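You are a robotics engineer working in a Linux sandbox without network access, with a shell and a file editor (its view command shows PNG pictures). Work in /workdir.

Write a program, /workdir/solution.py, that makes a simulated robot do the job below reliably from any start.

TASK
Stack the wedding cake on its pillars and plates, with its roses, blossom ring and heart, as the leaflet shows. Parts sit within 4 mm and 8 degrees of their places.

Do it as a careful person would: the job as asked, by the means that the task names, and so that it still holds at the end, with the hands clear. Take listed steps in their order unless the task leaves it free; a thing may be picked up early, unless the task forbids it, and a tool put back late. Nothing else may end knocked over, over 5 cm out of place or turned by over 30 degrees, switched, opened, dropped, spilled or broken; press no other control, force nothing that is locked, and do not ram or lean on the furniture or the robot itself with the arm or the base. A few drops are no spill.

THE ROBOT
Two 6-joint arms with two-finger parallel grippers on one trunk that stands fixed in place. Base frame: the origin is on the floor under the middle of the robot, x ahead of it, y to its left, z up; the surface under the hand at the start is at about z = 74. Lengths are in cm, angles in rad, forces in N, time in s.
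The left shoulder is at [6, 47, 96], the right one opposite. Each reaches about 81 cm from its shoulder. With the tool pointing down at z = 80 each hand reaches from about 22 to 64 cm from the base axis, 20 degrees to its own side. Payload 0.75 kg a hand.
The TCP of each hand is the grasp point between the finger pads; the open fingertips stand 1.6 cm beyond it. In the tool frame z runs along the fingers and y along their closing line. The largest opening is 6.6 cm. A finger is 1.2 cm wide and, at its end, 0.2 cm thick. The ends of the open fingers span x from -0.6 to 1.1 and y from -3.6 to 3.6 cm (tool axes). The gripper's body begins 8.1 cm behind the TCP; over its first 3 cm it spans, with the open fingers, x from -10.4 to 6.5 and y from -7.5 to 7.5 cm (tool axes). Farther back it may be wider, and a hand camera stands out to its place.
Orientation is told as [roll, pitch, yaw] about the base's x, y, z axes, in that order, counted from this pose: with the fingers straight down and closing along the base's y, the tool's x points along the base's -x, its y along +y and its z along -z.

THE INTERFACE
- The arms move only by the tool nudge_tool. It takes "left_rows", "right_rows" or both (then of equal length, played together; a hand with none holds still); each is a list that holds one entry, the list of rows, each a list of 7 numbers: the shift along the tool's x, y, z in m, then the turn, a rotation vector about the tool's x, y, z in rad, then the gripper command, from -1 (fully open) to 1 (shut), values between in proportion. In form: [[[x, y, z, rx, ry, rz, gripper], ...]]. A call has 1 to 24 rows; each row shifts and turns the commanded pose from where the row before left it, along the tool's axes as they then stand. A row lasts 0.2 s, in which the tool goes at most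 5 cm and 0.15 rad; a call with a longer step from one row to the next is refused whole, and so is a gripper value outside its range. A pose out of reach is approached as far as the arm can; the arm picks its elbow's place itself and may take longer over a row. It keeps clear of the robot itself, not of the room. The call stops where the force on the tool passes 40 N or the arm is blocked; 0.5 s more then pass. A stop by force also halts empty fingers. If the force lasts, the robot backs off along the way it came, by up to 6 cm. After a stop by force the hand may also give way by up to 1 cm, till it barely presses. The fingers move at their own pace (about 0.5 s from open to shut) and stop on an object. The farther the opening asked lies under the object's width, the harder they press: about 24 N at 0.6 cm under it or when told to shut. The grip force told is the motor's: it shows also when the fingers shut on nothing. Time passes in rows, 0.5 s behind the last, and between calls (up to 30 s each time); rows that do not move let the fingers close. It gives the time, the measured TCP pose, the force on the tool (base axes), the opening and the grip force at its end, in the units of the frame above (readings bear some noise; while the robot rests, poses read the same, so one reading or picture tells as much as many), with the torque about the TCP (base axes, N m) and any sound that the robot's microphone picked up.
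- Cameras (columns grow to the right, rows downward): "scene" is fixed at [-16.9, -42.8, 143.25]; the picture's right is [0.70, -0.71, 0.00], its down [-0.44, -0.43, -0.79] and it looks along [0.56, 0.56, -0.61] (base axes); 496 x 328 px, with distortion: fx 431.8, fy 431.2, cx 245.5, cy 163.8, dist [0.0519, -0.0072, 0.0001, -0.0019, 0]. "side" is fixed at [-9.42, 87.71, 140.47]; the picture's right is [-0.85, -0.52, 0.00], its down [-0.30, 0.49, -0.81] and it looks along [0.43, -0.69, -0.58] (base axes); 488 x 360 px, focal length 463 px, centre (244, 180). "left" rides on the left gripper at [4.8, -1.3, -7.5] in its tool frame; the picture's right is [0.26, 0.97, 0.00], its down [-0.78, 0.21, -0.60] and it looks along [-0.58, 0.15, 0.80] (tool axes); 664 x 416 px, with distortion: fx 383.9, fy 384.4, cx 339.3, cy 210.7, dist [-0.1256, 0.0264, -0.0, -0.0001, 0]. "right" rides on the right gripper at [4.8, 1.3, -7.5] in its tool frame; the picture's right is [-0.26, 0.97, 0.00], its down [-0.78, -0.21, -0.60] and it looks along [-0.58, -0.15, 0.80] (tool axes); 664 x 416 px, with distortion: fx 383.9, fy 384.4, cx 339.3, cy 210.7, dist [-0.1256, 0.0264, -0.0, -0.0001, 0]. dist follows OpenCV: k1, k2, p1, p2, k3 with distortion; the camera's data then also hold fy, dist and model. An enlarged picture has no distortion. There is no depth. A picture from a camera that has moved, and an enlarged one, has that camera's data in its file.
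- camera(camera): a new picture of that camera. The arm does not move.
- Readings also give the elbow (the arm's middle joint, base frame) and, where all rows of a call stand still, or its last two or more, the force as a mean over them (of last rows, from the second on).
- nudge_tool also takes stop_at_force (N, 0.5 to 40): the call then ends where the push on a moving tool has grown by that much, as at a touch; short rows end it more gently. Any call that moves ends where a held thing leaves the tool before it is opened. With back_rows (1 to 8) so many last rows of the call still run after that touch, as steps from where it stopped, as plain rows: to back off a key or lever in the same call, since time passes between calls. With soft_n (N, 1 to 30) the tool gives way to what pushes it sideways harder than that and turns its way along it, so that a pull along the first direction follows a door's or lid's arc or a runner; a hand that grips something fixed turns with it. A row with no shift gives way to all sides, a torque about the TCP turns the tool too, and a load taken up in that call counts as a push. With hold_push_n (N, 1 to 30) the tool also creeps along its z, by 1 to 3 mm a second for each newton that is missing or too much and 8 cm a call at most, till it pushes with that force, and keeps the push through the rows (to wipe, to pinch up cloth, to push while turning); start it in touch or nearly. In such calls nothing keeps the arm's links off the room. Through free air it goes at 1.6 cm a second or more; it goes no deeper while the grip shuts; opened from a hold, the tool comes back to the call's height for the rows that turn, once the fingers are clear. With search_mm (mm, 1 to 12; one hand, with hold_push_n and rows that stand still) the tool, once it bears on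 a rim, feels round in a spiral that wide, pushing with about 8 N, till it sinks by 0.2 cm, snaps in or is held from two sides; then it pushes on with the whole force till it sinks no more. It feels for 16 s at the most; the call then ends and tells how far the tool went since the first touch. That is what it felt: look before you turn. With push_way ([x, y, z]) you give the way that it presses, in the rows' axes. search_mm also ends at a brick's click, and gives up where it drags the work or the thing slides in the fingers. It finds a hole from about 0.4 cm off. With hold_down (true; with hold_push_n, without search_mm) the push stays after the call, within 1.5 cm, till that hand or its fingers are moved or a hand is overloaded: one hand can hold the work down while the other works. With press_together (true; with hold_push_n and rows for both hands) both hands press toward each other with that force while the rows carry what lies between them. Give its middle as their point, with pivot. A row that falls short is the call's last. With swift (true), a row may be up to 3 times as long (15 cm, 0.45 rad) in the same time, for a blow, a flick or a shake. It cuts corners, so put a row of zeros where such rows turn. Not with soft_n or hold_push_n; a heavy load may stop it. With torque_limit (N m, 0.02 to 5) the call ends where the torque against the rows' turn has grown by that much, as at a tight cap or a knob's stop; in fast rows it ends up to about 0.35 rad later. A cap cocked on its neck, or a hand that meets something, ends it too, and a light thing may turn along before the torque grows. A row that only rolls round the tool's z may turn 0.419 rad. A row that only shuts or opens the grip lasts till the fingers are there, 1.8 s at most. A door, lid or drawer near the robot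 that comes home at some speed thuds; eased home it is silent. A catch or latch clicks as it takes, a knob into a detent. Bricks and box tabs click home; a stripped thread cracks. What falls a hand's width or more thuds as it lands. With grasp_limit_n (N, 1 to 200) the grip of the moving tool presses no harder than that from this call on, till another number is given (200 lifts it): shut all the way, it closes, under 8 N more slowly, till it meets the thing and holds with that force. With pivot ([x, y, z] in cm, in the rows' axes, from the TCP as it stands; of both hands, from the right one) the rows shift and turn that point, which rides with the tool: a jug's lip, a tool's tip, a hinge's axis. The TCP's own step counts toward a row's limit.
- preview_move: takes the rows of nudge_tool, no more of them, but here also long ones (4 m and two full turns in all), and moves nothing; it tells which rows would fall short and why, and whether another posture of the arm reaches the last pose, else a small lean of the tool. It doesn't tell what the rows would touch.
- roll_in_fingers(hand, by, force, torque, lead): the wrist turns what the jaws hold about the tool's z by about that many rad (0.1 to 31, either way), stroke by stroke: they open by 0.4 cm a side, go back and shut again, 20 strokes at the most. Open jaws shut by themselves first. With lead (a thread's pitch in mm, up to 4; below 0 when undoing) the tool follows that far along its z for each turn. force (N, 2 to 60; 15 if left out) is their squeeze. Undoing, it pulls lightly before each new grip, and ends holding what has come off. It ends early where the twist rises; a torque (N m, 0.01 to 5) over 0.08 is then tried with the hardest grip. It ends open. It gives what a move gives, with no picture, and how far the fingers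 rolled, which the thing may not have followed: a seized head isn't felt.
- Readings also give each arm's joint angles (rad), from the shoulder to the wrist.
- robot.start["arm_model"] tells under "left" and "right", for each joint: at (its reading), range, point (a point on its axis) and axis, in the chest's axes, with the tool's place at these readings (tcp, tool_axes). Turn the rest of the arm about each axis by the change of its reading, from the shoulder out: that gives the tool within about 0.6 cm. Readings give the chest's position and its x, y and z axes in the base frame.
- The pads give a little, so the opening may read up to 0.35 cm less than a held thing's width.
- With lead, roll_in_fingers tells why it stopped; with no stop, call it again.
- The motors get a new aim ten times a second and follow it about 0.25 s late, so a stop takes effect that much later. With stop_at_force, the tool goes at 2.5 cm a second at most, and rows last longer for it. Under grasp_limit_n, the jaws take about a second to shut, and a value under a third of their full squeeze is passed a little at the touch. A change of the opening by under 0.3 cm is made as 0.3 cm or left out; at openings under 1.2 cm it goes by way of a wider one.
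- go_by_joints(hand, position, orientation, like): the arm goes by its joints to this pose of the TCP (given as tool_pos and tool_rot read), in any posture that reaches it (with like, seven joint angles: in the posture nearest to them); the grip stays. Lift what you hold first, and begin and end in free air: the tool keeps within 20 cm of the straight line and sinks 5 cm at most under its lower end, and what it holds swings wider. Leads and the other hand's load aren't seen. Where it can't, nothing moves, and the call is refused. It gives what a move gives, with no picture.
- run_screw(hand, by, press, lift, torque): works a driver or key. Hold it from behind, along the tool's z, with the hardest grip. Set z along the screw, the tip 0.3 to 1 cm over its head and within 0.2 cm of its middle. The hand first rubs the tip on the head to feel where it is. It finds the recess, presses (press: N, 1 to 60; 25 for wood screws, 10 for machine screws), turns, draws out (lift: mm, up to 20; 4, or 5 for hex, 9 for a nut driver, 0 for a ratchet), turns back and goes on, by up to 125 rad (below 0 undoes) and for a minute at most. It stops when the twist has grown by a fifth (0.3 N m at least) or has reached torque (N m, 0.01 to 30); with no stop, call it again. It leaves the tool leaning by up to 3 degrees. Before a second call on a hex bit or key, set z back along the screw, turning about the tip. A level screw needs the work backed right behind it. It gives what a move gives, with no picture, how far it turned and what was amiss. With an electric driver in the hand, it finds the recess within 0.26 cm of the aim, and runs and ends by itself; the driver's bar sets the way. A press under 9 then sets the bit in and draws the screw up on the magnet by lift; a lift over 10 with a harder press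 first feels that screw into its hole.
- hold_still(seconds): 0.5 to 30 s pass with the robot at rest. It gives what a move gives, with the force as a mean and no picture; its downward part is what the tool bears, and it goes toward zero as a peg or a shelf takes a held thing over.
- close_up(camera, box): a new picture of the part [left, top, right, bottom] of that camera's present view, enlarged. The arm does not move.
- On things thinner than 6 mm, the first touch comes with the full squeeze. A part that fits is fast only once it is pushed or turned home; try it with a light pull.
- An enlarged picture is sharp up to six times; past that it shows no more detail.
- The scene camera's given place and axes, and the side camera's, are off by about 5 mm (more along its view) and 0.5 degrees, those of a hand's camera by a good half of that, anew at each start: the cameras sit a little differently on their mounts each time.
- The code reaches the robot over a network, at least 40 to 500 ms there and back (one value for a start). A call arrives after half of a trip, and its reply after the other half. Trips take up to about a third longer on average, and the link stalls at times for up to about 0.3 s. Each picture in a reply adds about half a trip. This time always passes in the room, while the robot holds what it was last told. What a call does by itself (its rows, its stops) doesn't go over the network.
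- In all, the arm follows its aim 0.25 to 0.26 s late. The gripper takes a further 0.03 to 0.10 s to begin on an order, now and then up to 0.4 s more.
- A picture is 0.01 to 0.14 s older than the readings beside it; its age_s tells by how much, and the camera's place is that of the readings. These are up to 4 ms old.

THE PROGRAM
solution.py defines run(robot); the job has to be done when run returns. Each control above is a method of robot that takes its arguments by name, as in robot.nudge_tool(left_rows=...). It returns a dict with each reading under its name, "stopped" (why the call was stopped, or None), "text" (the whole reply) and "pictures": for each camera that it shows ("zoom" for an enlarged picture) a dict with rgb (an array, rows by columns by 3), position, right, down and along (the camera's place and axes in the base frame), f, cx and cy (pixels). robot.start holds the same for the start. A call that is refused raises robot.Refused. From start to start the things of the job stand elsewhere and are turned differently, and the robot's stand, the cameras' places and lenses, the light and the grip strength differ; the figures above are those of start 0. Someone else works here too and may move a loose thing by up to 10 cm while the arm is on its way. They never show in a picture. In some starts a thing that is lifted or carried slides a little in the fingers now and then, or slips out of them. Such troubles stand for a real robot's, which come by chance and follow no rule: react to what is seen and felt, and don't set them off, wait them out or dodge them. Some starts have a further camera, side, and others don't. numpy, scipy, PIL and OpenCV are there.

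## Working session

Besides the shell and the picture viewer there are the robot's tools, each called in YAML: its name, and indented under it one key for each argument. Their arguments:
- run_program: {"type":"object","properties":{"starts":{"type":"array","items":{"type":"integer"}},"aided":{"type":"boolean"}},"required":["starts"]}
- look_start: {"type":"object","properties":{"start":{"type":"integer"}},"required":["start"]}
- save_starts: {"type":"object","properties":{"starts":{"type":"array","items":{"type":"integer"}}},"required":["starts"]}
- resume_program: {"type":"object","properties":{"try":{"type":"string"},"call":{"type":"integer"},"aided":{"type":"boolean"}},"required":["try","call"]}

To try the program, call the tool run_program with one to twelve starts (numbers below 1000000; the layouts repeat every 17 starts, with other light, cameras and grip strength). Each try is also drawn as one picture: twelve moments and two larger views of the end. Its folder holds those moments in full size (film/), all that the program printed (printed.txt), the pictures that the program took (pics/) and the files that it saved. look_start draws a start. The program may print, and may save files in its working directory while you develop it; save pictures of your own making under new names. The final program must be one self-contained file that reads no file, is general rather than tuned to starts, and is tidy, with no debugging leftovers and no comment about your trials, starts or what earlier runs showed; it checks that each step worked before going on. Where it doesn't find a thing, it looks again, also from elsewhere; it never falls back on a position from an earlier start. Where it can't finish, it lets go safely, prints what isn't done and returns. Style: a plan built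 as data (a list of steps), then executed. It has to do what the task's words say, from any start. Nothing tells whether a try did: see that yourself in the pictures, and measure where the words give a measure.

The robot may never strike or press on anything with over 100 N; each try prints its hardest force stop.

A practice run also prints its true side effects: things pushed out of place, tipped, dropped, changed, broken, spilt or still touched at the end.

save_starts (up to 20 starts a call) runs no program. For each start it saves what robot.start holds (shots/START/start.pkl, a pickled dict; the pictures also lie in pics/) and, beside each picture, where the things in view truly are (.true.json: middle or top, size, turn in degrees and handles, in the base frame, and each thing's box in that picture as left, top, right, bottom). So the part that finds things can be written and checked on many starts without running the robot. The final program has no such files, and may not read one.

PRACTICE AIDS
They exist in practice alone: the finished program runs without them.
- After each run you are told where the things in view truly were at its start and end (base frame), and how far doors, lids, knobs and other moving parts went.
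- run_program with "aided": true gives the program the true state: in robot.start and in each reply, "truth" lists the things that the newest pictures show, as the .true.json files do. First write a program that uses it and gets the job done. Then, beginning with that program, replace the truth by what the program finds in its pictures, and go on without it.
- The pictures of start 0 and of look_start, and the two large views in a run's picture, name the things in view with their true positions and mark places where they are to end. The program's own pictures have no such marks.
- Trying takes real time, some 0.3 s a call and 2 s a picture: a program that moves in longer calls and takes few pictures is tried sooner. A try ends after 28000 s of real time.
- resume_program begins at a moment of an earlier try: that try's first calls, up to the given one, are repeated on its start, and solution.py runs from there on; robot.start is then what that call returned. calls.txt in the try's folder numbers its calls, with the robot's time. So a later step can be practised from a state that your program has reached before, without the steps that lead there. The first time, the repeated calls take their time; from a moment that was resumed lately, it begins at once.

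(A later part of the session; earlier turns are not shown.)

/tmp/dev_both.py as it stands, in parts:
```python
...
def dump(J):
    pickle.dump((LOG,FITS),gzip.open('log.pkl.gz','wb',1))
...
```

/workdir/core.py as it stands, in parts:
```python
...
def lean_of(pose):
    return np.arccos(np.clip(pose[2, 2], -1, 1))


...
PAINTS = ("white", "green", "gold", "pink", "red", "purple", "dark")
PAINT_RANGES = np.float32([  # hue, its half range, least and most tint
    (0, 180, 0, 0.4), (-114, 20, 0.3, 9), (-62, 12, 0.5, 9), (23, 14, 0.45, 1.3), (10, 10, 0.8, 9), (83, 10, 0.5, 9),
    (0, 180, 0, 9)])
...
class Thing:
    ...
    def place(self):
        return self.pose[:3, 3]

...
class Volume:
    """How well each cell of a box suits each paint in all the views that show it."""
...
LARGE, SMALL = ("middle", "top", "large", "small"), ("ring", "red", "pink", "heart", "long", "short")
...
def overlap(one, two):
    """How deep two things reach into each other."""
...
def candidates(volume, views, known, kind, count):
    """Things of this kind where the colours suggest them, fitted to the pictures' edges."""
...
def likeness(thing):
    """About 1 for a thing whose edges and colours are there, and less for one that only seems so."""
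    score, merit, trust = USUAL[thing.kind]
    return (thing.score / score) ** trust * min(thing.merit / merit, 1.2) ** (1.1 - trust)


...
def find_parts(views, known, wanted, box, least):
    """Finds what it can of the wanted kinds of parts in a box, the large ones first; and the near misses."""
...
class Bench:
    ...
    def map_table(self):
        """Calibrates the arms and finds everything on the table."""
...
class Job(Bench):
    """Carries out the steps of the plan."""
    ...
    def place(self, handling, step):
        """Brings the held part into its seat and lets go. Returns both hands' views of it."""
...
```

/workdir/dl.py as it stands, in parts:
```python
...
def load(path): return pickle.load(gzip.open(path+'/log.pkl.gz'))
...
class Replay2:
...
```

View /workdir/view/a.png

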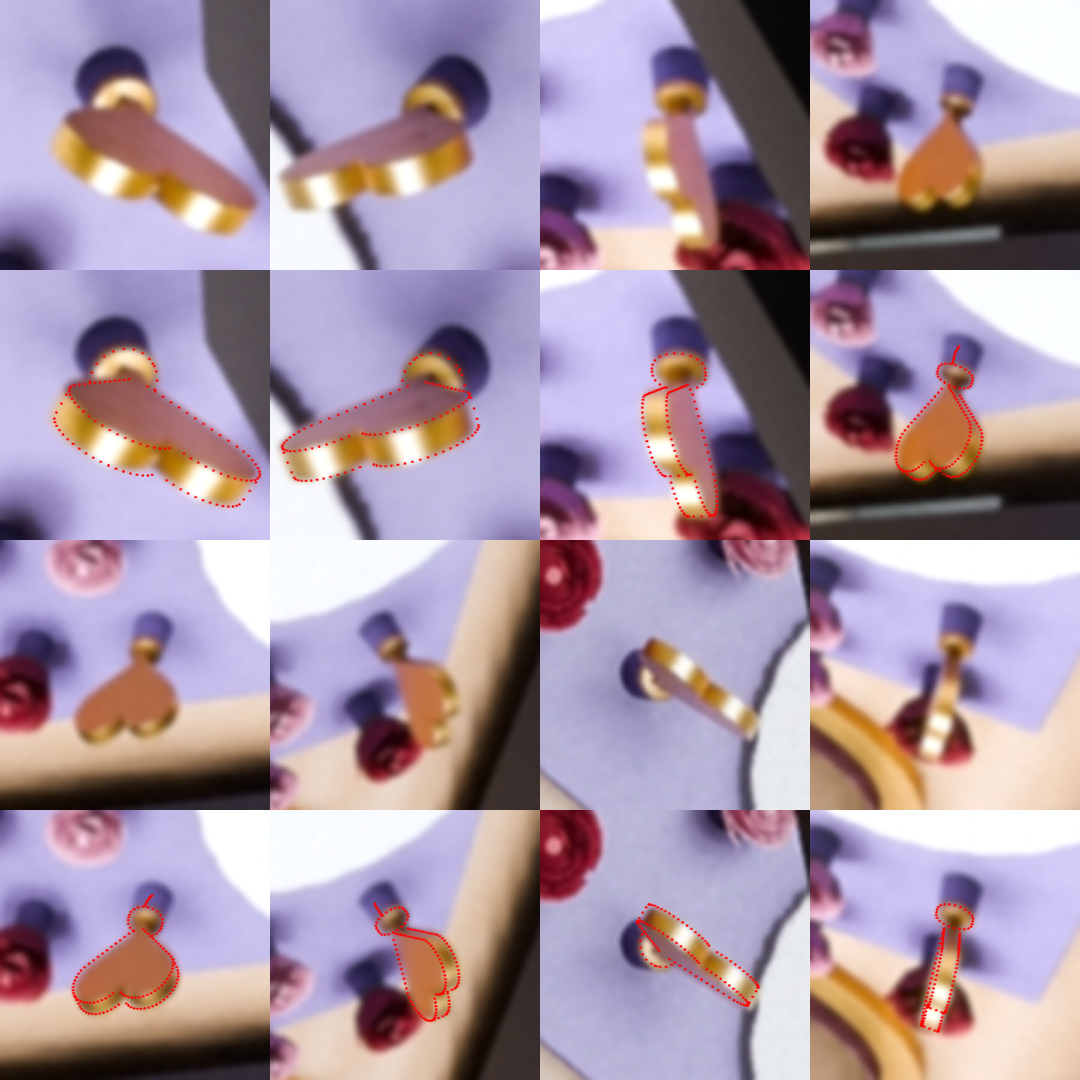

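```bash
cd /workdir && cat src/d_vision.py
```

```text
# ---------------------------------------------------------------- pictures and model fitting

def ramp(value, zero, one):
    return np.clip((value - zero) / (one - zero), 0, 1)


def hue_and_tint(colours):
    """Hue in degrees (red 0, blue 90) and its strength, with the camera's tone curve undone."""
    light = np.log((colours + np.float32(14)) / (np.float32(272) - colours))
    redness, blueness = light[..., 0] - light[..., 1], light[..., 2] - light[..., 1]
    return np.degrees(np.arctan2(blueness, redness)), np.hypot(redness, blueness)


def paint_match(colours, paints):
    """How well each row of colours suits that row's paint, from 0 to 1."""
    hue, tint = hue_and_tint(colours)
    middle, width, least, most = PAINT_RANGES[paints].T.reshape(4, -1, *[1] * (hue.ndim - 1))
    return ramp(abs(hue - middle), width + 10, width) * ramp(tint, least / 2 - 0.01, least) * ramp(tint, 2 * most, most)


def edge_scale(brightness):
    """The step in brightness that counts as full contrast."""
    return (brightness + 25) * (300 - brightness) / 210


def spread(shift, turn):
    """The information matrix of a pose known to within these shifts and turns."""
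    return np.diag(np.r_[np.broadcast_to(shift, 3), np.broadcast_to(turn, 3)] ** -2.0)


class Thing:
    """A body and what is believed about its pose; a held one's pose is in the holder's tool frame."""

    def __init__(self, kind, pose, holder=None):
        self.kind, self.shape, self.pose, self.holder = kind, SHAPES[kind], pose, holder
        self.expect(spread(0.1, 0.02))
        self.score = self.seen = self.merit = 0.0
        self.seat = self.origin = None
        self.covariance = np.eye(6)

    def expect(self, info, pose=None):
        self.mean, self.info = self.pose if pose is None else pose, info
        return self

    def error(self):
        return twist_between(self.mean, self.pose)

    def update(self, step):
        self.pose = twisted(self.pose, step)

    @property
    def place(self):
        return self.pose[:3, 3]

    @property
    def middle(self):
        return carry(self.pose, self.shape.centre)


class Slack:
    """The small error of an arm's calibration in one posture."""

    def __init__(self, shift=0.12, turn=0.003, mean=np.zeros(6)):
        self.mean, self.twist, self.info = mean, mean, spread(shift, turn)

    def error(self):
        return self.twist - self.mean

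    def update(self, step):
        self.twist = self.twist + step


@dataclass
class Posture:
    """An arm's state while a picture was taken."""
    calibration: Calibration
    q: np.ndarray
    opening: float
    slack: Slack

    def tool(self):
        return twisted(self.calibration.tool(self.q), self.slack.twist)


@dataclass
class Outline:
    """Points on the visible edges of a thing in one picture."""
    points: np.ndarray
    pixels: np.ndarray
    normals: np.ndarray
    scale: np.ndarray
    paints: np.ndarray
    weights: np.ndarray


def fingers_of(hand, opening):
    return [Thing("finger+", frame([0, opening / 2, 0]), hand), Thing("finger-", frame([0, -opening / 2, 0]), hand)]


def sample(image, pixels):
    pixels = pixels.astype(np.float32)
    flat = pixels.reshape(len(pixels), -1, 2)
    values = cv2.remap(image, flat, None, cv2.INTER_LINEAR, borderMode=cv2.BORDER_REPLICATE)
    return np.float32(values).reshape(pixels.shape[:-1] + image.shape[2:])


class View:
    """An undistorted picture of a hand's camera."""

    def __init__(self, hand, picture, postures, balance):
        self.hand, self.postures, self.balance = hand, postures, balance
        soft = cv2.GaussianBlur(picture["rgb"].astype(np.float32), (0, 0), 0.8)
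        self.image = cv2.convertScaleAbs(soft * np.float32(balance / np.min(balance)))
        self.focal, self.centre = picture["f"], np.array([picture["cx"], picture["cy"]]) - 0.5
        self.size = np.array(self.image.shape[1::-1])
        self.grippers = [finger for name, posture in postures.items() for finger in fingers_of(name, posture.opening)]
        self.grippers.append(Thing("hand", frame(), OTHER[hand]))
        self.refresh()

    def refresh(self):
        self.tools = {hand: posture.tool() for hand, posture in self.postures.items()}
        self.camera = self.tools[self.hand] @ self.postures[self.hand].calibration.mount()
        self.eye = self.camera[:3, 3]

    def pose_of(self, thing):
        return self.tools[thing.holder] @ thing.pose if thing.holder else thing.pose

    def project(self, points):
        local = (points - self.eye) @ self.camera[:3, :3]
        return local[..., :2] / local[..., 2:].clip(0.5) * self.focal + self.centre, local[..., 2]

    def rays(self, pixels):
        flat = (np.asarray(pixels, float) - self.centre) / self.focal
        return unit(np.concatenate([flat, np.ones_like(flat[..., :1])], -1) @ self.camera[:3, :3].T)

    def inside(self, pixels, depth, border=3):
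        return (depth > 2) & (pixels > border).all(-1) & (pixels < self.size - 1 - border).all(-1)

    def hidden(self, points, scene, subject=None):
        hidden = np.zeros(len(points), bool)
        bodies = [*self.grippers, *scene]
        poses = np.array([self.pose_of(body) for body in bodies])
        towards = np.array([carry(pose, body.shape.centre) for pose, body in zip(poses, bodies)]) - self.eye
        along = unit(points - self.eye) @ towards.T
        radii = np.array([body.shape.radius for body in bodies]) + 0.1
        for index in np.flatnonzero(((towards ** 2).sum(1) - along.clip(0) ** 2 < radii ** 2).any(0)):
            body, back, rest = bodies[index], inverse(poses[index]), np.flatnonzero(~hidden)
            margin = 0.08 if index < len(self.grippers) and body is not subject else -0.025
            hidden[rest] = body.shape.hides(carry(back, self.eye), carry(back, points[rest]), margin)
        return hidden

    def open_pixels(self, shrink):
        """A mask, smaller than the picture, of where it looks down on the table past the grippers."""
        width, rows = self.size // 6
        pixels = (np.dstack(np.meshgrid(np.arange(width), np.arange(rows))) + 0.5) * self.size / [width, rows] - 0.5
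        rays = self.rays(pixels.reshape(-1, 2))
        free = (rays[:, 2] < -0.3) & ~self.hidden(self.eye + 25 * rays, [Thing("stand", frame())])
        return cv2.resize(cv2.erode(np.float32(free).reshape(rows, width), np.ones((2, 2))), tuple(self.size // shrink))

    def blot(self, layer, pose, solid, shrink):
        """Sets a layer, smaller than the picture, to zero where this solid shows."""
        corners, depth = self.project(carry(pose, solid.rings.reshape(-1, 3)))
        if depth.max() > 2:
            hull = cv2.convexHull(np.int32(np.round(corners / shrink)))
            cv2.fillConvexPoly(layer, hull, 0)
            cv2.polylines(layer, [hull], True, 0, 2)

    def outline(self, thing, scene=()):
        pose, edges = self.pose_of(thing), thing.shape.edges
        gaze = carry(inverse(pose), self.eye) - edges[:, :3]
        one, two = (gaze * edges[:, 6:9]).sum(1) > 0, (gaze * edges[:, 9:12]).sum(1) > 0
        edges = edges[(one != two) | (one & (edges[:, 12] > 0))]
        points = carry(pose, edges[:, :3])
        pixels, depth = self.project(points)
        keep = self.inside(pixels, depth)
        for tier in scene if thing.kind == "ring" else ():
            if tier.kind == "top":  # the ring's bore cannot be told from a socket that stands in it
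                apart_from = tier.shape.distance(carry(inverse(self.pose_of(tier)), points), 1.0) > 0.9
                keep &= apart_from | (edges[:, 13] != PAINTS.index("dark"))
        keep = np.flatnonzero(keep)
        if len(keep):
            known = any(thing is body for body in [*self.grippers, *scene])
            keep = keep[~self.hidden(points[keep], scene if known else [*scene, thing], thing)]
        edges, points, pixels, scale = edges[keep], points[keep], pixels[keep], self.focal / depth[keep]
        along = (self.project(points + 0.01 * edges[:, 3:6] @ pose[:3, :3].T)[0] - pixels) / 0.01
        outward = self.project(points + 0.01 * (edges[:, 6:9] + edges[:, 9:12]) @ pose[:3, :3].T)[0] - pixels
        normals = unit(along[:, ::-1] * [1, -1])
        normals *= np.where((normals * outward).sum(1) < 0, -1, 1)[:, None]
        weights = edges[:, 14] * (np.linalg.norm(along, axis=1) / scale).clip(0, 1)
        return Outline(points, pixels, normals, scale, edges[:, 13].astype(int), weights)

    def seek(self, line, reach, shift=0.0):
        """For each outline point: how far out the likeliest edge lies, in pixels, and how clear it is."""
        reach = np.maximum(reach * line.scale, 2.2)
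        half = int(min(reach.max(), 40)) + 5
        steps = np.arange(-half, half + 1)
        across = line.normals[:, None, None] * steps[:, None, None]
        beside = (line.normals[:, ::-1] * [1, -1])[:, None, None] * np.array([-1.0, 0, 1])[:, None]
        strip = sample(self.image, (line.pixels + shift)[:, None, None] + across + beside)
        profile = strip.mean(2)
        rise = np.zeros(profile.shape[:2])
        rise[:, 1:-1] = np.linalg.norm(profile[:, 2:] - profile[:, :-2], axis=-1)
        drift = np.linalg.norm(strip[:, :, 2] - strip[:, :, 0], axis=-1)
        contrast = rise / edge_scale(ndimage.uniform_filter1d(profile.mean(-1), 5, axis=1))
        clear = contrast ** 2 / (contrast ** 2 + 0.05 ** 2) * rise ** 2 / (rise ** 2 + 2 * drift ** 2 + 1e-6)
        clear *= 0.15 + 0.85 * paint_match(np.roll(profile, 2, 1), line.paints)
        peak = (rise > np.roll(rise, 1, 1)) & (rise >= np.roll(rise, -1, 1)) & (abs(steps) <= reach[:, None] + 1)
        merit = peak * clear * contrast ** 0.3 * np.exp(-(steps / reach[:, None]) ** 2)
        rows, best = np.arange(len(reach)), merit.argmax(1).clip(1, 2 * half - 1)
        before, at, after = (rise[rows, best + k] for k in (-1, 0, 1))
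        fine = (0.5 * (before - after) / np.minimum(before - 2 * at + after, -1e-6)).clip(-0.5, 0.5)
        offset = steps[best] + fine + (line.normals * shift).sum(1)
        return offset, clear[rows, best] * peak[rows, best]

    def slide(self, line, reach):
        """The shift in pixels, within the reach in cm, that best lays an outline on the picture's edges."""
        scale = np.median(line.scale)
        shrink = max(1.0, scale / 22)
        span = int(np.ceil(reach * scale / shrink))
        spots = line.pixels / shrink
        corner = np.floor(spots.min(0)) - span - 4
        width, height = (np.ceil(spots.max(0)) + span + 5 - corner).astype(int)
        soft = cv2.GaussianBlur(self.image, (0, 0), 0.4 * shrink) if shrink > 1.3 else self.image
        patch = sample(soft, (np.dstack(np.meshgrid(np.arange(width), np.arange(height))) + corner) * shrink)
        edges = edge_maps(patch)
        paints = {paint: 0.15 + 0.85 * paint_match(patch[None], np.array([paint]))[0] for paint in set(line.paints)}
        bins = np.round(np.arctan2(line.normals[:, 1], line.normals[:, 0]) / np.pi * 8).astype(int) % 8
        first = np.round(spots - corner).astype(int) - span
        inner = np.round(spots - corner - 2 * line.normals).astype(int) - span
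        size = 2 * span + 1
        total = np.zeros((size, size), np.float32)
        for (x, y), (u, v), slot, paint, weight in zip(first, inner, bins, line.paints, line.weights):
            total += weight * edges[slot][y:y + size, x:x + size] * paints[paint][v:v + size, u:u + size]
        shifts = np.dstack(np.meshgrid(np.arange(size), np.arange(size))) - span
        total *= 1 - 0.15 * (shifts ** 2).sum(-1) / span ** 2
        return shifts.reshape(-1, 2)[total.argmax()] * shrink


def edge_maps(image):
    """How clear an edge there is at each pixel, for eight directions."""
    level = edge_scale(cv2.blur(image.mean(-1), (5, 5)))
    gx, gy = (cv2.Sobel(image, cv2.CV_32F, *order, scale=0.25) / level[..., None] for order in ((1, 0), (0, 1)))
    xx, xy, yy = (gx * gx).sum(-1), (gx * gy).sum(-1), (gy * gy).sum(-1)
    maps = []
    for angle in np.arange(8) * np.pi / 8:
        c, s = np.float32(np.cos(angle)), np.float32(np.sin(angle))
        power = (c * c * xx + 2 * c * s * xy + s * s * yy).clip(0)
        maps.append(power / (power + 0.08 ** 2) * (power / (xx + yy + 1e-9)) ** 3)
    return maps


def fit(views, things, scene=(), loose=(), reach=(0.3, 0.2, 0.12, 0.08), slide=0.0, steady=False, calibrate=False):
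    """Moves the loose things, and the views unless they are steady, till the things' edges match the pictures.

    Sets each thing's score (the share of its visible outline that was found) and covariance.
    """
    postures = [view.postures[hand] for view in views for hand in HANDS
                if hand == view.hand or any(thing.holder == hand for thing in things)]
    blocks = list(loose) + ([] if steady else [posture.slack for posture in postures])
    blocks = list(dict.fromkeys(blocks + [posture.calibration for posture in postures if calibrate]))
    ends = np.cumsum([0] + [len(item.info) for item in blocks])
    columns = {item: np.arange(ends[k], ends[k + 1]) for k, item in enumerate(blocks)}
    prior = np.zeros((ends[-1], ends[-1]))
    for item in blocks:
        prior[np.ix_(columns[item], columns[item])] = item.info
    scene = list(dict.fromkeys([*scene, *things]))
    for stage, distance in enumerate(reach):
        terms = []
        for view in views:
            fingers = [part for part in view.grippers if calibrate and part.holder == view.hand]
            for thing in [*things, *fingers]:
                line = view.outline(thing, scene)
                if len(line.weights) < 4:
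                    continue
                sliding = slide and stage == 0 and line.weights.sum() > 1.5
                offset, clear = view.seek(line, distance, view.slide(line, slide) if sliding else 0.0)
                terms.append((thing, line, offset, clear, *derivatives(view, thing, line, columns)))
        bias = np.concatenate([item.error() for item in blocks]) if blocks else np.zeros(0)
        step = np.zeros(ends[-1])
        for tolerance in (slide + distance if stage == 0 else distance) * np.array([1.0, 0.6, 0.4, 0.3]):
            normal, pull = prior.copy(), -prior @ bias
            for thing, line, offset, clear, index, slope in terms:
                miss = (offset - slope @ step[index]) / np.maximum(tolerance * line.scale, 0.7)
                weight = line.weights * clear / (1 + miss ** 2) ** 2 / 0.4 / (0.4 ** 2 + (0.012 * line.scale) ** 2)
                normal[np.ix_(index, index)] += slope.T @ (slope * weight[:, None])
                pull[index] += slope.T @ (weight * offset)
            step = np.linalg.solve(normal, pull)
        for item in blocks:
            item.update(step[columns[item]])
        for view in views if not steady else ():
            view.refresh()
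    covariance = np.linalg.inv(normal)
    for thing in things:
        found = thing.seen = 0.0
        for subject, line, offset, clear, index, slope in terms:
            if subject is thing:
                miss = (offset - slope @ step[index]) / np.maximum(0.05 * line.scale, 1.1)
                found += (line.weights * clear * np.exp(-0.5 * miss ** 2)).sum()
                thing.seen += line.weights.sum()
        thing.score = found / (thing.seen + 0.5)
        if thing in columns:
            thing.covariance = covariance[np.ix_(columns[thing], columns[thing])]


def derivatives(view, thing, line, columns):
    """Which unknowns move an outline across itself in the picture, and by how many pixels each."""
    flat = (line.pixels - view.centre) / view.focal
    push = (np.c_[line.normals, -(line.normals * flat).sum(1)] * line.scale[:, None]) @ view.camera[:3, :3].T
    parts = {}

    def lever(origin):
        return np.c_[push, cross(line.points - origin, push)]

    def add(item, slope):
        if item in columns:
            parts[item] = parts.get(item, 0) + slope

    own = lever(view.pose_of(thing)[:3, 3])
    add(thing, own @ np.kron(np.eye(2), view.tools[thing.holder][:3, :3]) if thing.holder else own)
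    for hand, sign in [(view.hand, -1)] + ([(thing.holder, 1)] if thing.holder else []):
        posture, slope = view.postures[hand], sign * lever(view.tools[hand][:3, 3])
        add(posture.slack, slope)
        if posture.calibration in columns:
            joints, seat = posture.calibration.sensitivity(posture.q)
            add(posture.calibration, slope @ (joints + seat if sign < 0 else joints))
    if not parts:
        return np.zeros(0, int), np.zeros((len(push), 0))
    return np.concatenate([columns[item] for item in parts]), np.hstack(list(parts.values()))


def fit_from(guesses, views, thing, scene, info, **options):
    """Fits a thing from each of these poses and keeps the best result, an earlier one if they are nearly alike."""
    results = []
    for guess in guesses:
        thing.pose = guess
        fit(views, [thing], scene, [thing.expect(info)], steady=True, **options)
        results.append((thing.score * (1 if results else 1.04), thing.score, thing.pose))
    _, thing.score, thing.pose = max(results, key=lambda result: result[0])


def colour_share(views, thing, scene):
    """How much of a thing's visible outline has the thing's paint just inside it."""
    lines = [(view, view.outline(thing, scene)) for view in views]
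    matches = [paint_match(sample(view.image, line.pixels - 0.28 * line.scale[:, None] * line.normals), line.paints)
               for view, line in lines if len(line.paints)]
    return np.concatenate(matches).mean() if matches else 0.0
```

```bash
cd /workdir && cat > t73.py <<'E'
# replay surveys as far as they go; keep the last views and the heart's candidates
from dl import *
import core
def one(path):
    R=Replay2(path);R.Refused=KeyError;J=Job(R);C=[];F=[]
    _c=core.candidates;_f=core.find_parts
    def cand(volume,views,known,kind,count):
        f=_c(volume,views,known,kind,count)
        if kind=='heart': C.append(f)
        return f
    def fp(views,known,wanted,box,least):
        pickle.dump((list(views),list(known),wanted,box,least),open('/tmp/sv/'+os.path.basename(path)+'.pkl','wb'))
        r=_f(views,known,wanted,box,least);F.append(r);raise EOFError
    core.candidates=cand;core.find_parts=fp
    try: J.map_table()
    except (EOFError,AssertionError) as e: pass
    core.candidates=_c;core.find_parts=_f
    if not F: print(path,'no replay');return
    f=sorted(C[-1],key=likeness,reverse=True)[:3]
    print(path[5:],[(t.place.round().tolist(),round(lean_of(t.pose)*57),'%.2f %.2f %.2f'%(t.score,t.merit,likeness(t))) for t in f],len(F[0][0]),' '.join('%s%.2f'%(t.kind[:3],likeness(t)) for t in F[0][0] if likeness(t)<0.9),flush=True)
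os.makedirs('/tmp/sv',exist_ok=True)
for p in sys.argv[1:]: one(p)
E
df -h /tmp | tail -1; (python t73.py runs/026_* > /tmp/o1.txt 2>&1 &  python t73.py runs/024_* > /tmp/o2.txt 2>&1; wait); cat /tmp/o1.txt /tmp/o2.txt
```

```text
/dev/vda        252G   11G   71G  14% /
026_start61 [([30.0, -16.0, 75.0], 0, '0.33 0.18 0.99'), ([30.0, -17.0, 75.0], 1, '0.34 0.10 0.87'), ([50.0, 51.0, 74.0], 1, '0.12 0.09 0.35')] 20 pin0.82
026_start62 [([39.0, -16.0, 75.0], 1, '0.44 0.17 1.23'), ([60.0, 49.0, 74.0], 89, '0.12 0.10 0.37'), ([39.0, -19.0, 75.0], 0, '0.09 0.10 0.28')] 20 
026_start63 [([25.0, -2.0, 75.0], 1, '0.33 0.15 0.92'), ([39.0, 67.0, 74.0], 2, '0.12 0.16 0.40'), ([21.0, -4.0, 76.0], 99, '0.06 0.10 0.21')] 20 sho0.89
026_start64 [([30.0, -16.0, 75.0], 1, '0.41 0.16 1.13'), ([47.0, 59.0, 75.0], 95, '0.08 0.12 0.26'), ([44.0, 63.0, 75.0], 95, '0.08 0.12 0.25')] 20 
026_start65 [([35.0, -12.0, 75.0], 2, '0.33 0.14 0.92'), ([21.0, 61.0, 75.0], 96, '0.17 0.11 0.48'), ([19.0, 68.0, 75.0], 97, '0.15 0.11 0.45')] 20 
026_start66 [([25.0, -16.0, 75.0], 0, '0.35 0.14 0.97'), ([19.0, 54.0, 75.0], 100, '0.18 0.11 0.52'), ([19.0, 52.0, 75.0], 95, '0.17 0.11 0.49')] 20 sho0.80 red0.79
026_start67 [([30.0, -11.0, 75.0], 0, '0.36 0.16 1.02'), ([19.0, 52.0, 75.0], 99, '0.17 0.13 0.50'), ([19.0, 54.0, 75.0], 96, '0.17 0.12 0.49')] 19 
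026_start68 [([30.0, -6.0, 75.0], 1, '0.34 0.10 0.88'), ([61.0, 33.0, 75.0], 93, '0.14 0.10 0.42'), ([43.0, 60.0, 75.0], 91, '0.10 0.11 0.31')] 20 hea0.88
026_start69 [([42.0, -3.0, 75.0], 86, '0.38 0.24 1.15'), ([43.0, -7.0, 75.0], 1, '0.14 0.11 0.41'), ([46.0, -7.0, 75.0], 93, '0.11 0.21 0.38')] 20 
026_start70 [([30.0, -17.0, 75.0], 1, '0.37 0.15 1.01'), ([18.0, 61.0, 74.0], 0, '0.13 0.09 0.38')] 20 pin0.86
026_start71 [([25.0, -12.0, 75.0], 2, '0.25 0.12 0.70'), ([45.0, 50.0, 75.0], 99, '0.20 0.14 0.60'), ([48.0, 54.0, 74.0], 87, '0.14 0.14 0.44')] 19 
026_start76 [([35.0, -22.0, 75.0], 0, '0.35 0.16 1.00'), ([24.0, 57.0, 75.0], 96, '0.25 0.09 0.65'), ([24.0, 59.0, 75.0], 91, '0.27 0.06 0.63')] 20 
runs/024_start51 no replay
runs/024_start52 no replay
runs/024_start53 no replay
024_start54 [([25.0, -12.0, 75.0], 1, '0.29 0.13 0.81'), ([45.0, 50.0, 75.0], 106, '0.27 0.11 0.73'), ([43.0, 54.0, 75.0], 97, '0.20 0.13 0.58')] 20 hea0.81
runs/024_start55 no replay
runs/024_start56 no replay
024_start57 [([25.0, -12.0, 75.0], 1, '0.37 0.15 1.02'), ([19.0, 54.0, 75.0], 91, '0.17 0.23 0.57'), ([19.0, 61.0, 75.0], 93, '0.16 0.26 0.55')] 20 
runs/024_start58 no replay
runs/024_start59 no replay
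runs/024_start60 no replay
```

```bash
cd /workdir && cat src/b_solids.py; ls -la /tmp/sv
```

```text
# ---------------------------------------------------------------- solid models

PAINTS = ("white", "green", "gold", "pink", "red", "purple", "dark")
PAINT_RANGES = np.float32([  # hue, its half range, least and most tint
    (0, 180, 0, 0.4), (-114, 20, 0.3, 9), (-62, 12, 0.5, 9), (23, 14, 0.45, 1.3), (10, 10, 0.8, 9), (83, 10, 0.5, 9),
    (0, 180, 0, 9)])


class Solid:
    """A convex body lofted through rings of points, which run anticlockwise and upward."""

    def __init__(self, rings, paint, weight=1.0, creases=None, step=0.2):
        rings = np.asarray(rings, float)
        self.rings, self.paint, self.weight = rings, paint, weight
        ahead = np.roll(rings, -1, 1)
        sides = unit(cross(ahead[1:] - rings[:-1], rings[1:] - ahead[:-1]))
        caps = unit(cross(rings[[0, -1]], ahead[[0, -1]]).sum(1)) * [[-1], [1]]
        count = rings.shape[1]
        levels = np.concatenate([np.tile(caps[0], (1, count, 1)), sides, np.tile(caps[1], (1, count, 1))])
        corners = rings.reshape(-1, 3)
        self.normals = np.vstack([sides.reshape(-1, 3), caps])
        self.offsets = (corners @ self.normals.T).max(0)
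        self.centre, self.half = (corners.min(0) + corners.max(0)) / 2, np.ptp(corners, axis=0) / 2
        self.radius = np.linalg.norm(corners - self.centre, axis=1).max()
        start, end, one, two = (np.concatenate([a.reshape(-1, 3), b.reshape(-1, 3)]) for a, b in (
            (rings, rings[:-1]), (ahead, rings[1:]), (levels[:-1], np.roll(sides, 1, 1)), (levels[1:], sides)))
        sharp = (one * two).sum(1) < 0.6
        if creases is not None:
            sharp[:len(corners)] = np.repeat([ring in creases for ring in range(len(rings))], count)
        self.edges = edge_samples(start, end, one, two, sharp, paint, weight, step)

    def hides(self, eye, points, margin):
        """Whether the solid, grown by the margin, lies between the eye and each point."""
        at_eye = self.normals @ eye - self.offsets - margin
        slope = (points - eye) @ self.normals.T
        meet = -at_eye / np.where(abs(slope) < 1e-9, 1e-9, slope)
        entering = slope < -1e-9
        return np.where(entering, meet, 0).max(1).clip(0) < np.where(entering, 1, meet).min(1).clip(None, 1)


def edge_samples(start, end, one, two, sharp, paint, weight, step):
    """Rows of: point, direction, the two faces' normals, sharpness, paint and weight."""
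    length = np.linalg.norm(end - start, axis=1)
    counts = np.ceil(length / step - 0.13).clip(1).astype(int)
    edge = np.repeat(np.arange(len(start)), counts)
    share = (np.arange(len(edge)) - (np.cumsum(counts) - counts)[edge] + 0.5) / counts[edge]
    return np.c_[start[edge] + share[:, None] * (end - start)[edge], unit(end - start)[edge], one[edge], two[edge],
                 sharp[edge], np.full(len(edge), PAINTS.index(paint)), weight * (length / counts)[edge].clip(0, 0.4)]


def ring_at(outline, z):
    return np.c_[outline, np.full(len(outline), z)]


def lathe(profile, paint, at=(0, 0), count=20, **options):
    return Solid([ring_at(circle(radius, count) + at, z) for radius, z in profile], paint, **options)


def oblong(x0, x1, y0, y1):
    return np.array([[x0, y0], [x1, y0], [x1, y1], [x0, y1]], float)


def block(x0, x1, y0, y1, z0, z1, paint, **options):
    return Solid([ring_at(oblong(x0, x1, y0, y1), z) for z in (z0, z1)], paint, **options)


def mark(outline, z, facing, paint, weight=1.0):
    """The rim of a hole in a level face that looks up (facing 1) or down (-1)."""
    ring = ring_at(outline, z)
    normal = np.tile(facing * UP, (len(ring), 1))
    return edge_samples(ring, np.roll(ring, -1, 0), normal, normal, np.ones(len(ring)), paint, weight, 0.2)


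class Shape:
    def __init__(self, solids, marks=()):
        self.solids = solids
        edges = np.vstack([solid.edges for solid in solids] + list(marks))
        self.edges = edges[edges[:, 14] > 0]
        self.centres = np.array([solid.centre for solid in solids])
        self.radii = np.array([solid.radius for solid in solids])
        self.corners = np.vstack([solid.rings.reshape(-1, 3) for solid in solids])
        self.centre = (self.corners.min(0) + self.corners.max(0)) / 2
        self.radius = np.linalg.norm(self.corners - self.centre, axis=1).max()
        self.skin = edges[np.unique(np.round(edges[:, :3] / (0.3 + 0.12 * self.radius)), axis=0, return_index=True)[1], :3]

    def distance(self, points, far):
        """How far the points are from the surface, at the least, and counted no farther than far."""
        gaps = np.full(len(points), far, np.float32)
        for solid in self.solids:
            near = np.flatnonzero((abs(points - solid.centre) < solid.half + far).all(1))
            if len(near):
                gaps[near] = np.minimum(gaps[near], (points[near] @ solid.normals.T - solid.offsets).max(1))
        return gaps

    def hides(self, eye, points, margin):
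        rays, towards = points - eye, self.centres - eye
        lengths = np.linalg.norm(rays, axis=1)[:, None]
        along = rays @ towards.T / lengths
        grown = self.radii + abs(margin)
        close = ((towards ** 2).sum(1) - along ** 2 < grown ** 2) & (along - grown < lengths) & (along > -grown)
        hidden = np.zeros(len(points), bool)
        for index in np.flatnonzero(close.any(0)):
            some = np.flatnonzero(close[:, index] & ~hidden)
            hidden[some] = self.solids[index].hides(eye, points[some], margin)
        return hidden


class Hoop(Shape):
    """A shape that can be seen through along its upright bore."""

    def __init__(self, solids, marks, bore):
        super().__init__(solids, marks)
        self.bore = bore

    def hides(self, eye, points, margin):
        rays = points - eye
        shares = (np.array([[0], [self.corners[:, 2].max()]]) - eye[2]) / np.where(abs(rays[:, 2]) < 1e-9, 1e-9, rays[:, 2])
        mouths = eye[:2] + shares.clip(0, 1)[..., None] * rays[:, :2]
        return super().hides(eye, points, margin) & (np.linalg.norm(mouths, axis=-1).max(0) > self.bore)

total 316128
drwxr-xr-x 2 agent agent     4096 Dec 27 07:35 .
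drwxrwxrwt 5 root  root      4096 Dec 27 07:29 ..
-rw-r--r-- 1 agent agent 23118360 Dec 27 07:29 024_start54.pkl
-rw-r--r-- 1 agent agent 23118360 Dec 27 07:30 024_start57.pkl
-rw-r--r-- 1 agent agent 23118360 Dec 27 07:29 026_start61.pkl
-rw-r--r-- 1 agent agent 23118360 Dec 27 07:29 026_start62.pkl
-rw-r--r-- 1 agent agent 23118360 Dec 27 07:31 026_start63.pkl
-rw-r--r-- 1 agent agent 23118360 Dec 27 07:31 026_start64.pkl
-rw-r--r-- 1 agent agent 23118731 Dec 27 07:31 026_start65.pkl
-rw-r--r-- 1 agent agent 23118360 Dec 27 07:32 026_start66.pkl
-rw-r--r-- 1 agent agent 23118360 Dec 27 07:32 026_start67.pkl
-rw-r--r-- 1 agent agent 23118360 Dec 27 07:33 026_start68.pkl
-rw-r--r-- 1 agent agent 23118698 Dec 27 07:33 026_start69.pkl
-rw-r--r-- 1 agent agent 23118360 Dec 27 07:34 026_start70.pkl
-rw-r--r-- 1 agent agent 23118360 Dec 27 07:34 026_start71.pkl
-rw-r--r-- 1 agent agent 23118731 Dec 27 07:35 026_start76.pkl
```

```bash
cd /workdir && cat > t74.py <<'E'
from dl import *
import core,glob,copy
G=PAINTS.index('gold');base=core.PAINT_RANGES[G].copy()
for f in sorted(glob.glob('/tmp/sv/*.pkl'))[int(sys.argv[1])::2]:
    views,known,wanted,box,least=pickle.load(open(f,'rb'))
    core.PAINT_RANGES[G]=base
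    found,_=find_parts(views,known,[k for k in wanted if k in LARGE],box,least)
    scene=known+found
    vol=Volume(views,*box,0.3,[t for t in scene if 'tray' not in t.kind])
    out=[]
    for rng in (base,(-48,26,0.45,9),(-25,50,0.3,9),(0,180,0,9)):
        core.PAINT_RANGES[G]=rng
        c=candidates(vol,views,scene,'heart',6)
        c=[t for t in c if all(overlap(t,o)<0.5 for o in scene if 'tray' not in o.kind)]
        c.sort(key=lambda t:-t.score**0.85*t.merit**0.25)
        o=[t for t in c if np.linalg.norm(t.middle-c[0].middle)>2.5][:1]
        out.append(' / '.join('%s %.2f %.2f'%(t.place[:2].round().astype(int),t.score,t.merit) for t in c[:1]+o))
    print(f[8:-4],' | '.join(out),flush=True)
E
(python t74.py 0 > /tmp/o1.txt 2>&1 &  python t74.py 1 > /tmp/o2.txt 2>&1; wait); cat /tmp/o1.txt /tmp/o2.txt
```

```text
024_start54 [43 54] 0.20 0.13 / [47 54] 0.13 0.23 | [ 25 -12] 0.28 0.09 / [43 54] 0.23 0.13 | [ 25 -12] 0.37 0.09 / [47 55] 0.22 0.23 | [47 54] 0.26 0.23 / [ 24 -11] 0.26 0.09
026_start61 [ 30 -16] 0.33 0.18 / [50 51] 0.12 0.09 | [ 30 -16] 0.47 0.18 / [50 51] 0.13 0.09 | [ 30 -16] 0.56 0.18 / [50 51] 0.17 0.09 | [ 30 -16] 0.38 0.18 / [50 51] 0.20 0.09
026_start63 [25 -2] 0.33 0.15 / [ 18 -15] 0.18 0.09 | [25 -2] 0.56 0.15 / [ 19 -16] 0.21 0.09 | [25 -2] 0.61 0.15 / [ 19 -16] 0.21 0.09 | [25 -2] 0.63 0.15 / [ 21 -10] 0.23 0.09
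026_start65 [ 35 -12] 0.33 0.14 / [23 67] 0.18 0.10 | [ 35 -12] 0.47 0.14 / [21 61] 0.19 0.11 | [ 35 -12] 0.53 0.14 / [21 61] 0.21 0.11 | [ 35 -12] 0.53 0.14 / [20 67] 0.29 0.06
026_start67 [ 30 -11] 0.36 0.16 / [19 52] 0.17 0.13 | [ 30 -11] 0.48 0.16 / [19 52] 0.19 0.13 | [ 30 -11] 0.54 0.16 / [47 55] 0.21 0.11 | [ 30 -11] 0.55 0.16 / [19 54] 0.23 0.12
026_start69 [42 -3] 0.38 0.24 / [43 -7] 0.14 0.11 | [42 -3] 0.48 0.24 / [43 -7] 0.15 0.11 | [42 -3] 0.52 0.24 / [43 -7] 0.15 0.11 | [42 -3] 0.41 0.24 / [43 -7] 0.23 0.11
026_start71 [ 25 -12] 0.25 0.10 / [48 54] 0.14 0.14 | [ 25 -12] 0.50 0.10 / [45 50] 0.25 0.14 | [ 25 -12] 0.58 0.10 / [45 50] 0.25 0.14 | [ 25 -12] 0.43 0.10 / [46 55] 0.25 0.18
024_start57 [ 25 -12] 0.37 0.15 / [19 61] 0.16 0.26 | [ 25 -12] 0.56 0.15 / [19 61] 0.17 0.26 | [ 25 -12] 0.62 0.15 / [19 61] 0.17 0.26 | [ 25 -12] 0.62 0.15 / [19 61] 0.18 0.26
026_start62 [ 39 -16] 0.44 0.17 / [60 49] 0.12 0.10 | [ 39 -16] 0.60 0.17 / [60 49] 0.16 0.10 | [ 39 -16] 0.66 0.17 / [60 49] 0.19 0.10 | [ 39 -16] 0.67 0.17 / [60 49] 0.18 0.10
026_start64 [ 30 -16] 0.41 0.16 / [58 23] 0.14 0.10 | [ 30 -16] 0.56 0.16 / [58 23] 0.23 0.10 | [ 30 -16] 0.63 0.16 / [58 23] 0.24 0.10 | [ 30 -16] 0.63 0.16 / [58 23] 0.24 0.10
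026_start66 [ 25 -16] 0.35 0.14 / [19 54] 0.18 0.11 | [ 25 -16] 0.49 0.14 / [19 52] 0.20 0.11 | [ 25 -16] 0.62 0.14 / [19 52] 0.21 0.11 | [ 25 -16] 0.63 0.14 / [19 52] 0.22 0.11
026_start68 [30 -6] 0.34 0.10 / [57 32] 0.18 0.09 | [30 -6] 0.50 0.10 / [57 32] 0.25 0.09 | [30 -6] 0.60 0.10 / [57 32] 0.25 0.09 | [30 -6] 0.61 0.10 / [57 32] 0.24 0.09
026_start70 [ 30 -17] 0.37 0.15 / [18 61] 0.13 0.09 | [ 30 -17] 0.55 0.15 / [18 61] 0.16 0.09 | [ 30 -17] 0.62 0.15 / [18 61] 0.20 0.09 | [ 30 -17] 0.63 0.15 / [18 61] 0.23 0.09
026_start76 [ 35 -22] 0.35 0.16 / [24 57] 0.25 0.09 | [ 35 -22] 0.51 0.16 / [24 57] 0.25 0.09 | [ 35 -22] 0.58 0.16 / [24 57] 0.25 0.09 | [ 35 -22] 0.58 0.16 / [ 65 -23] 0.27 0.13
```

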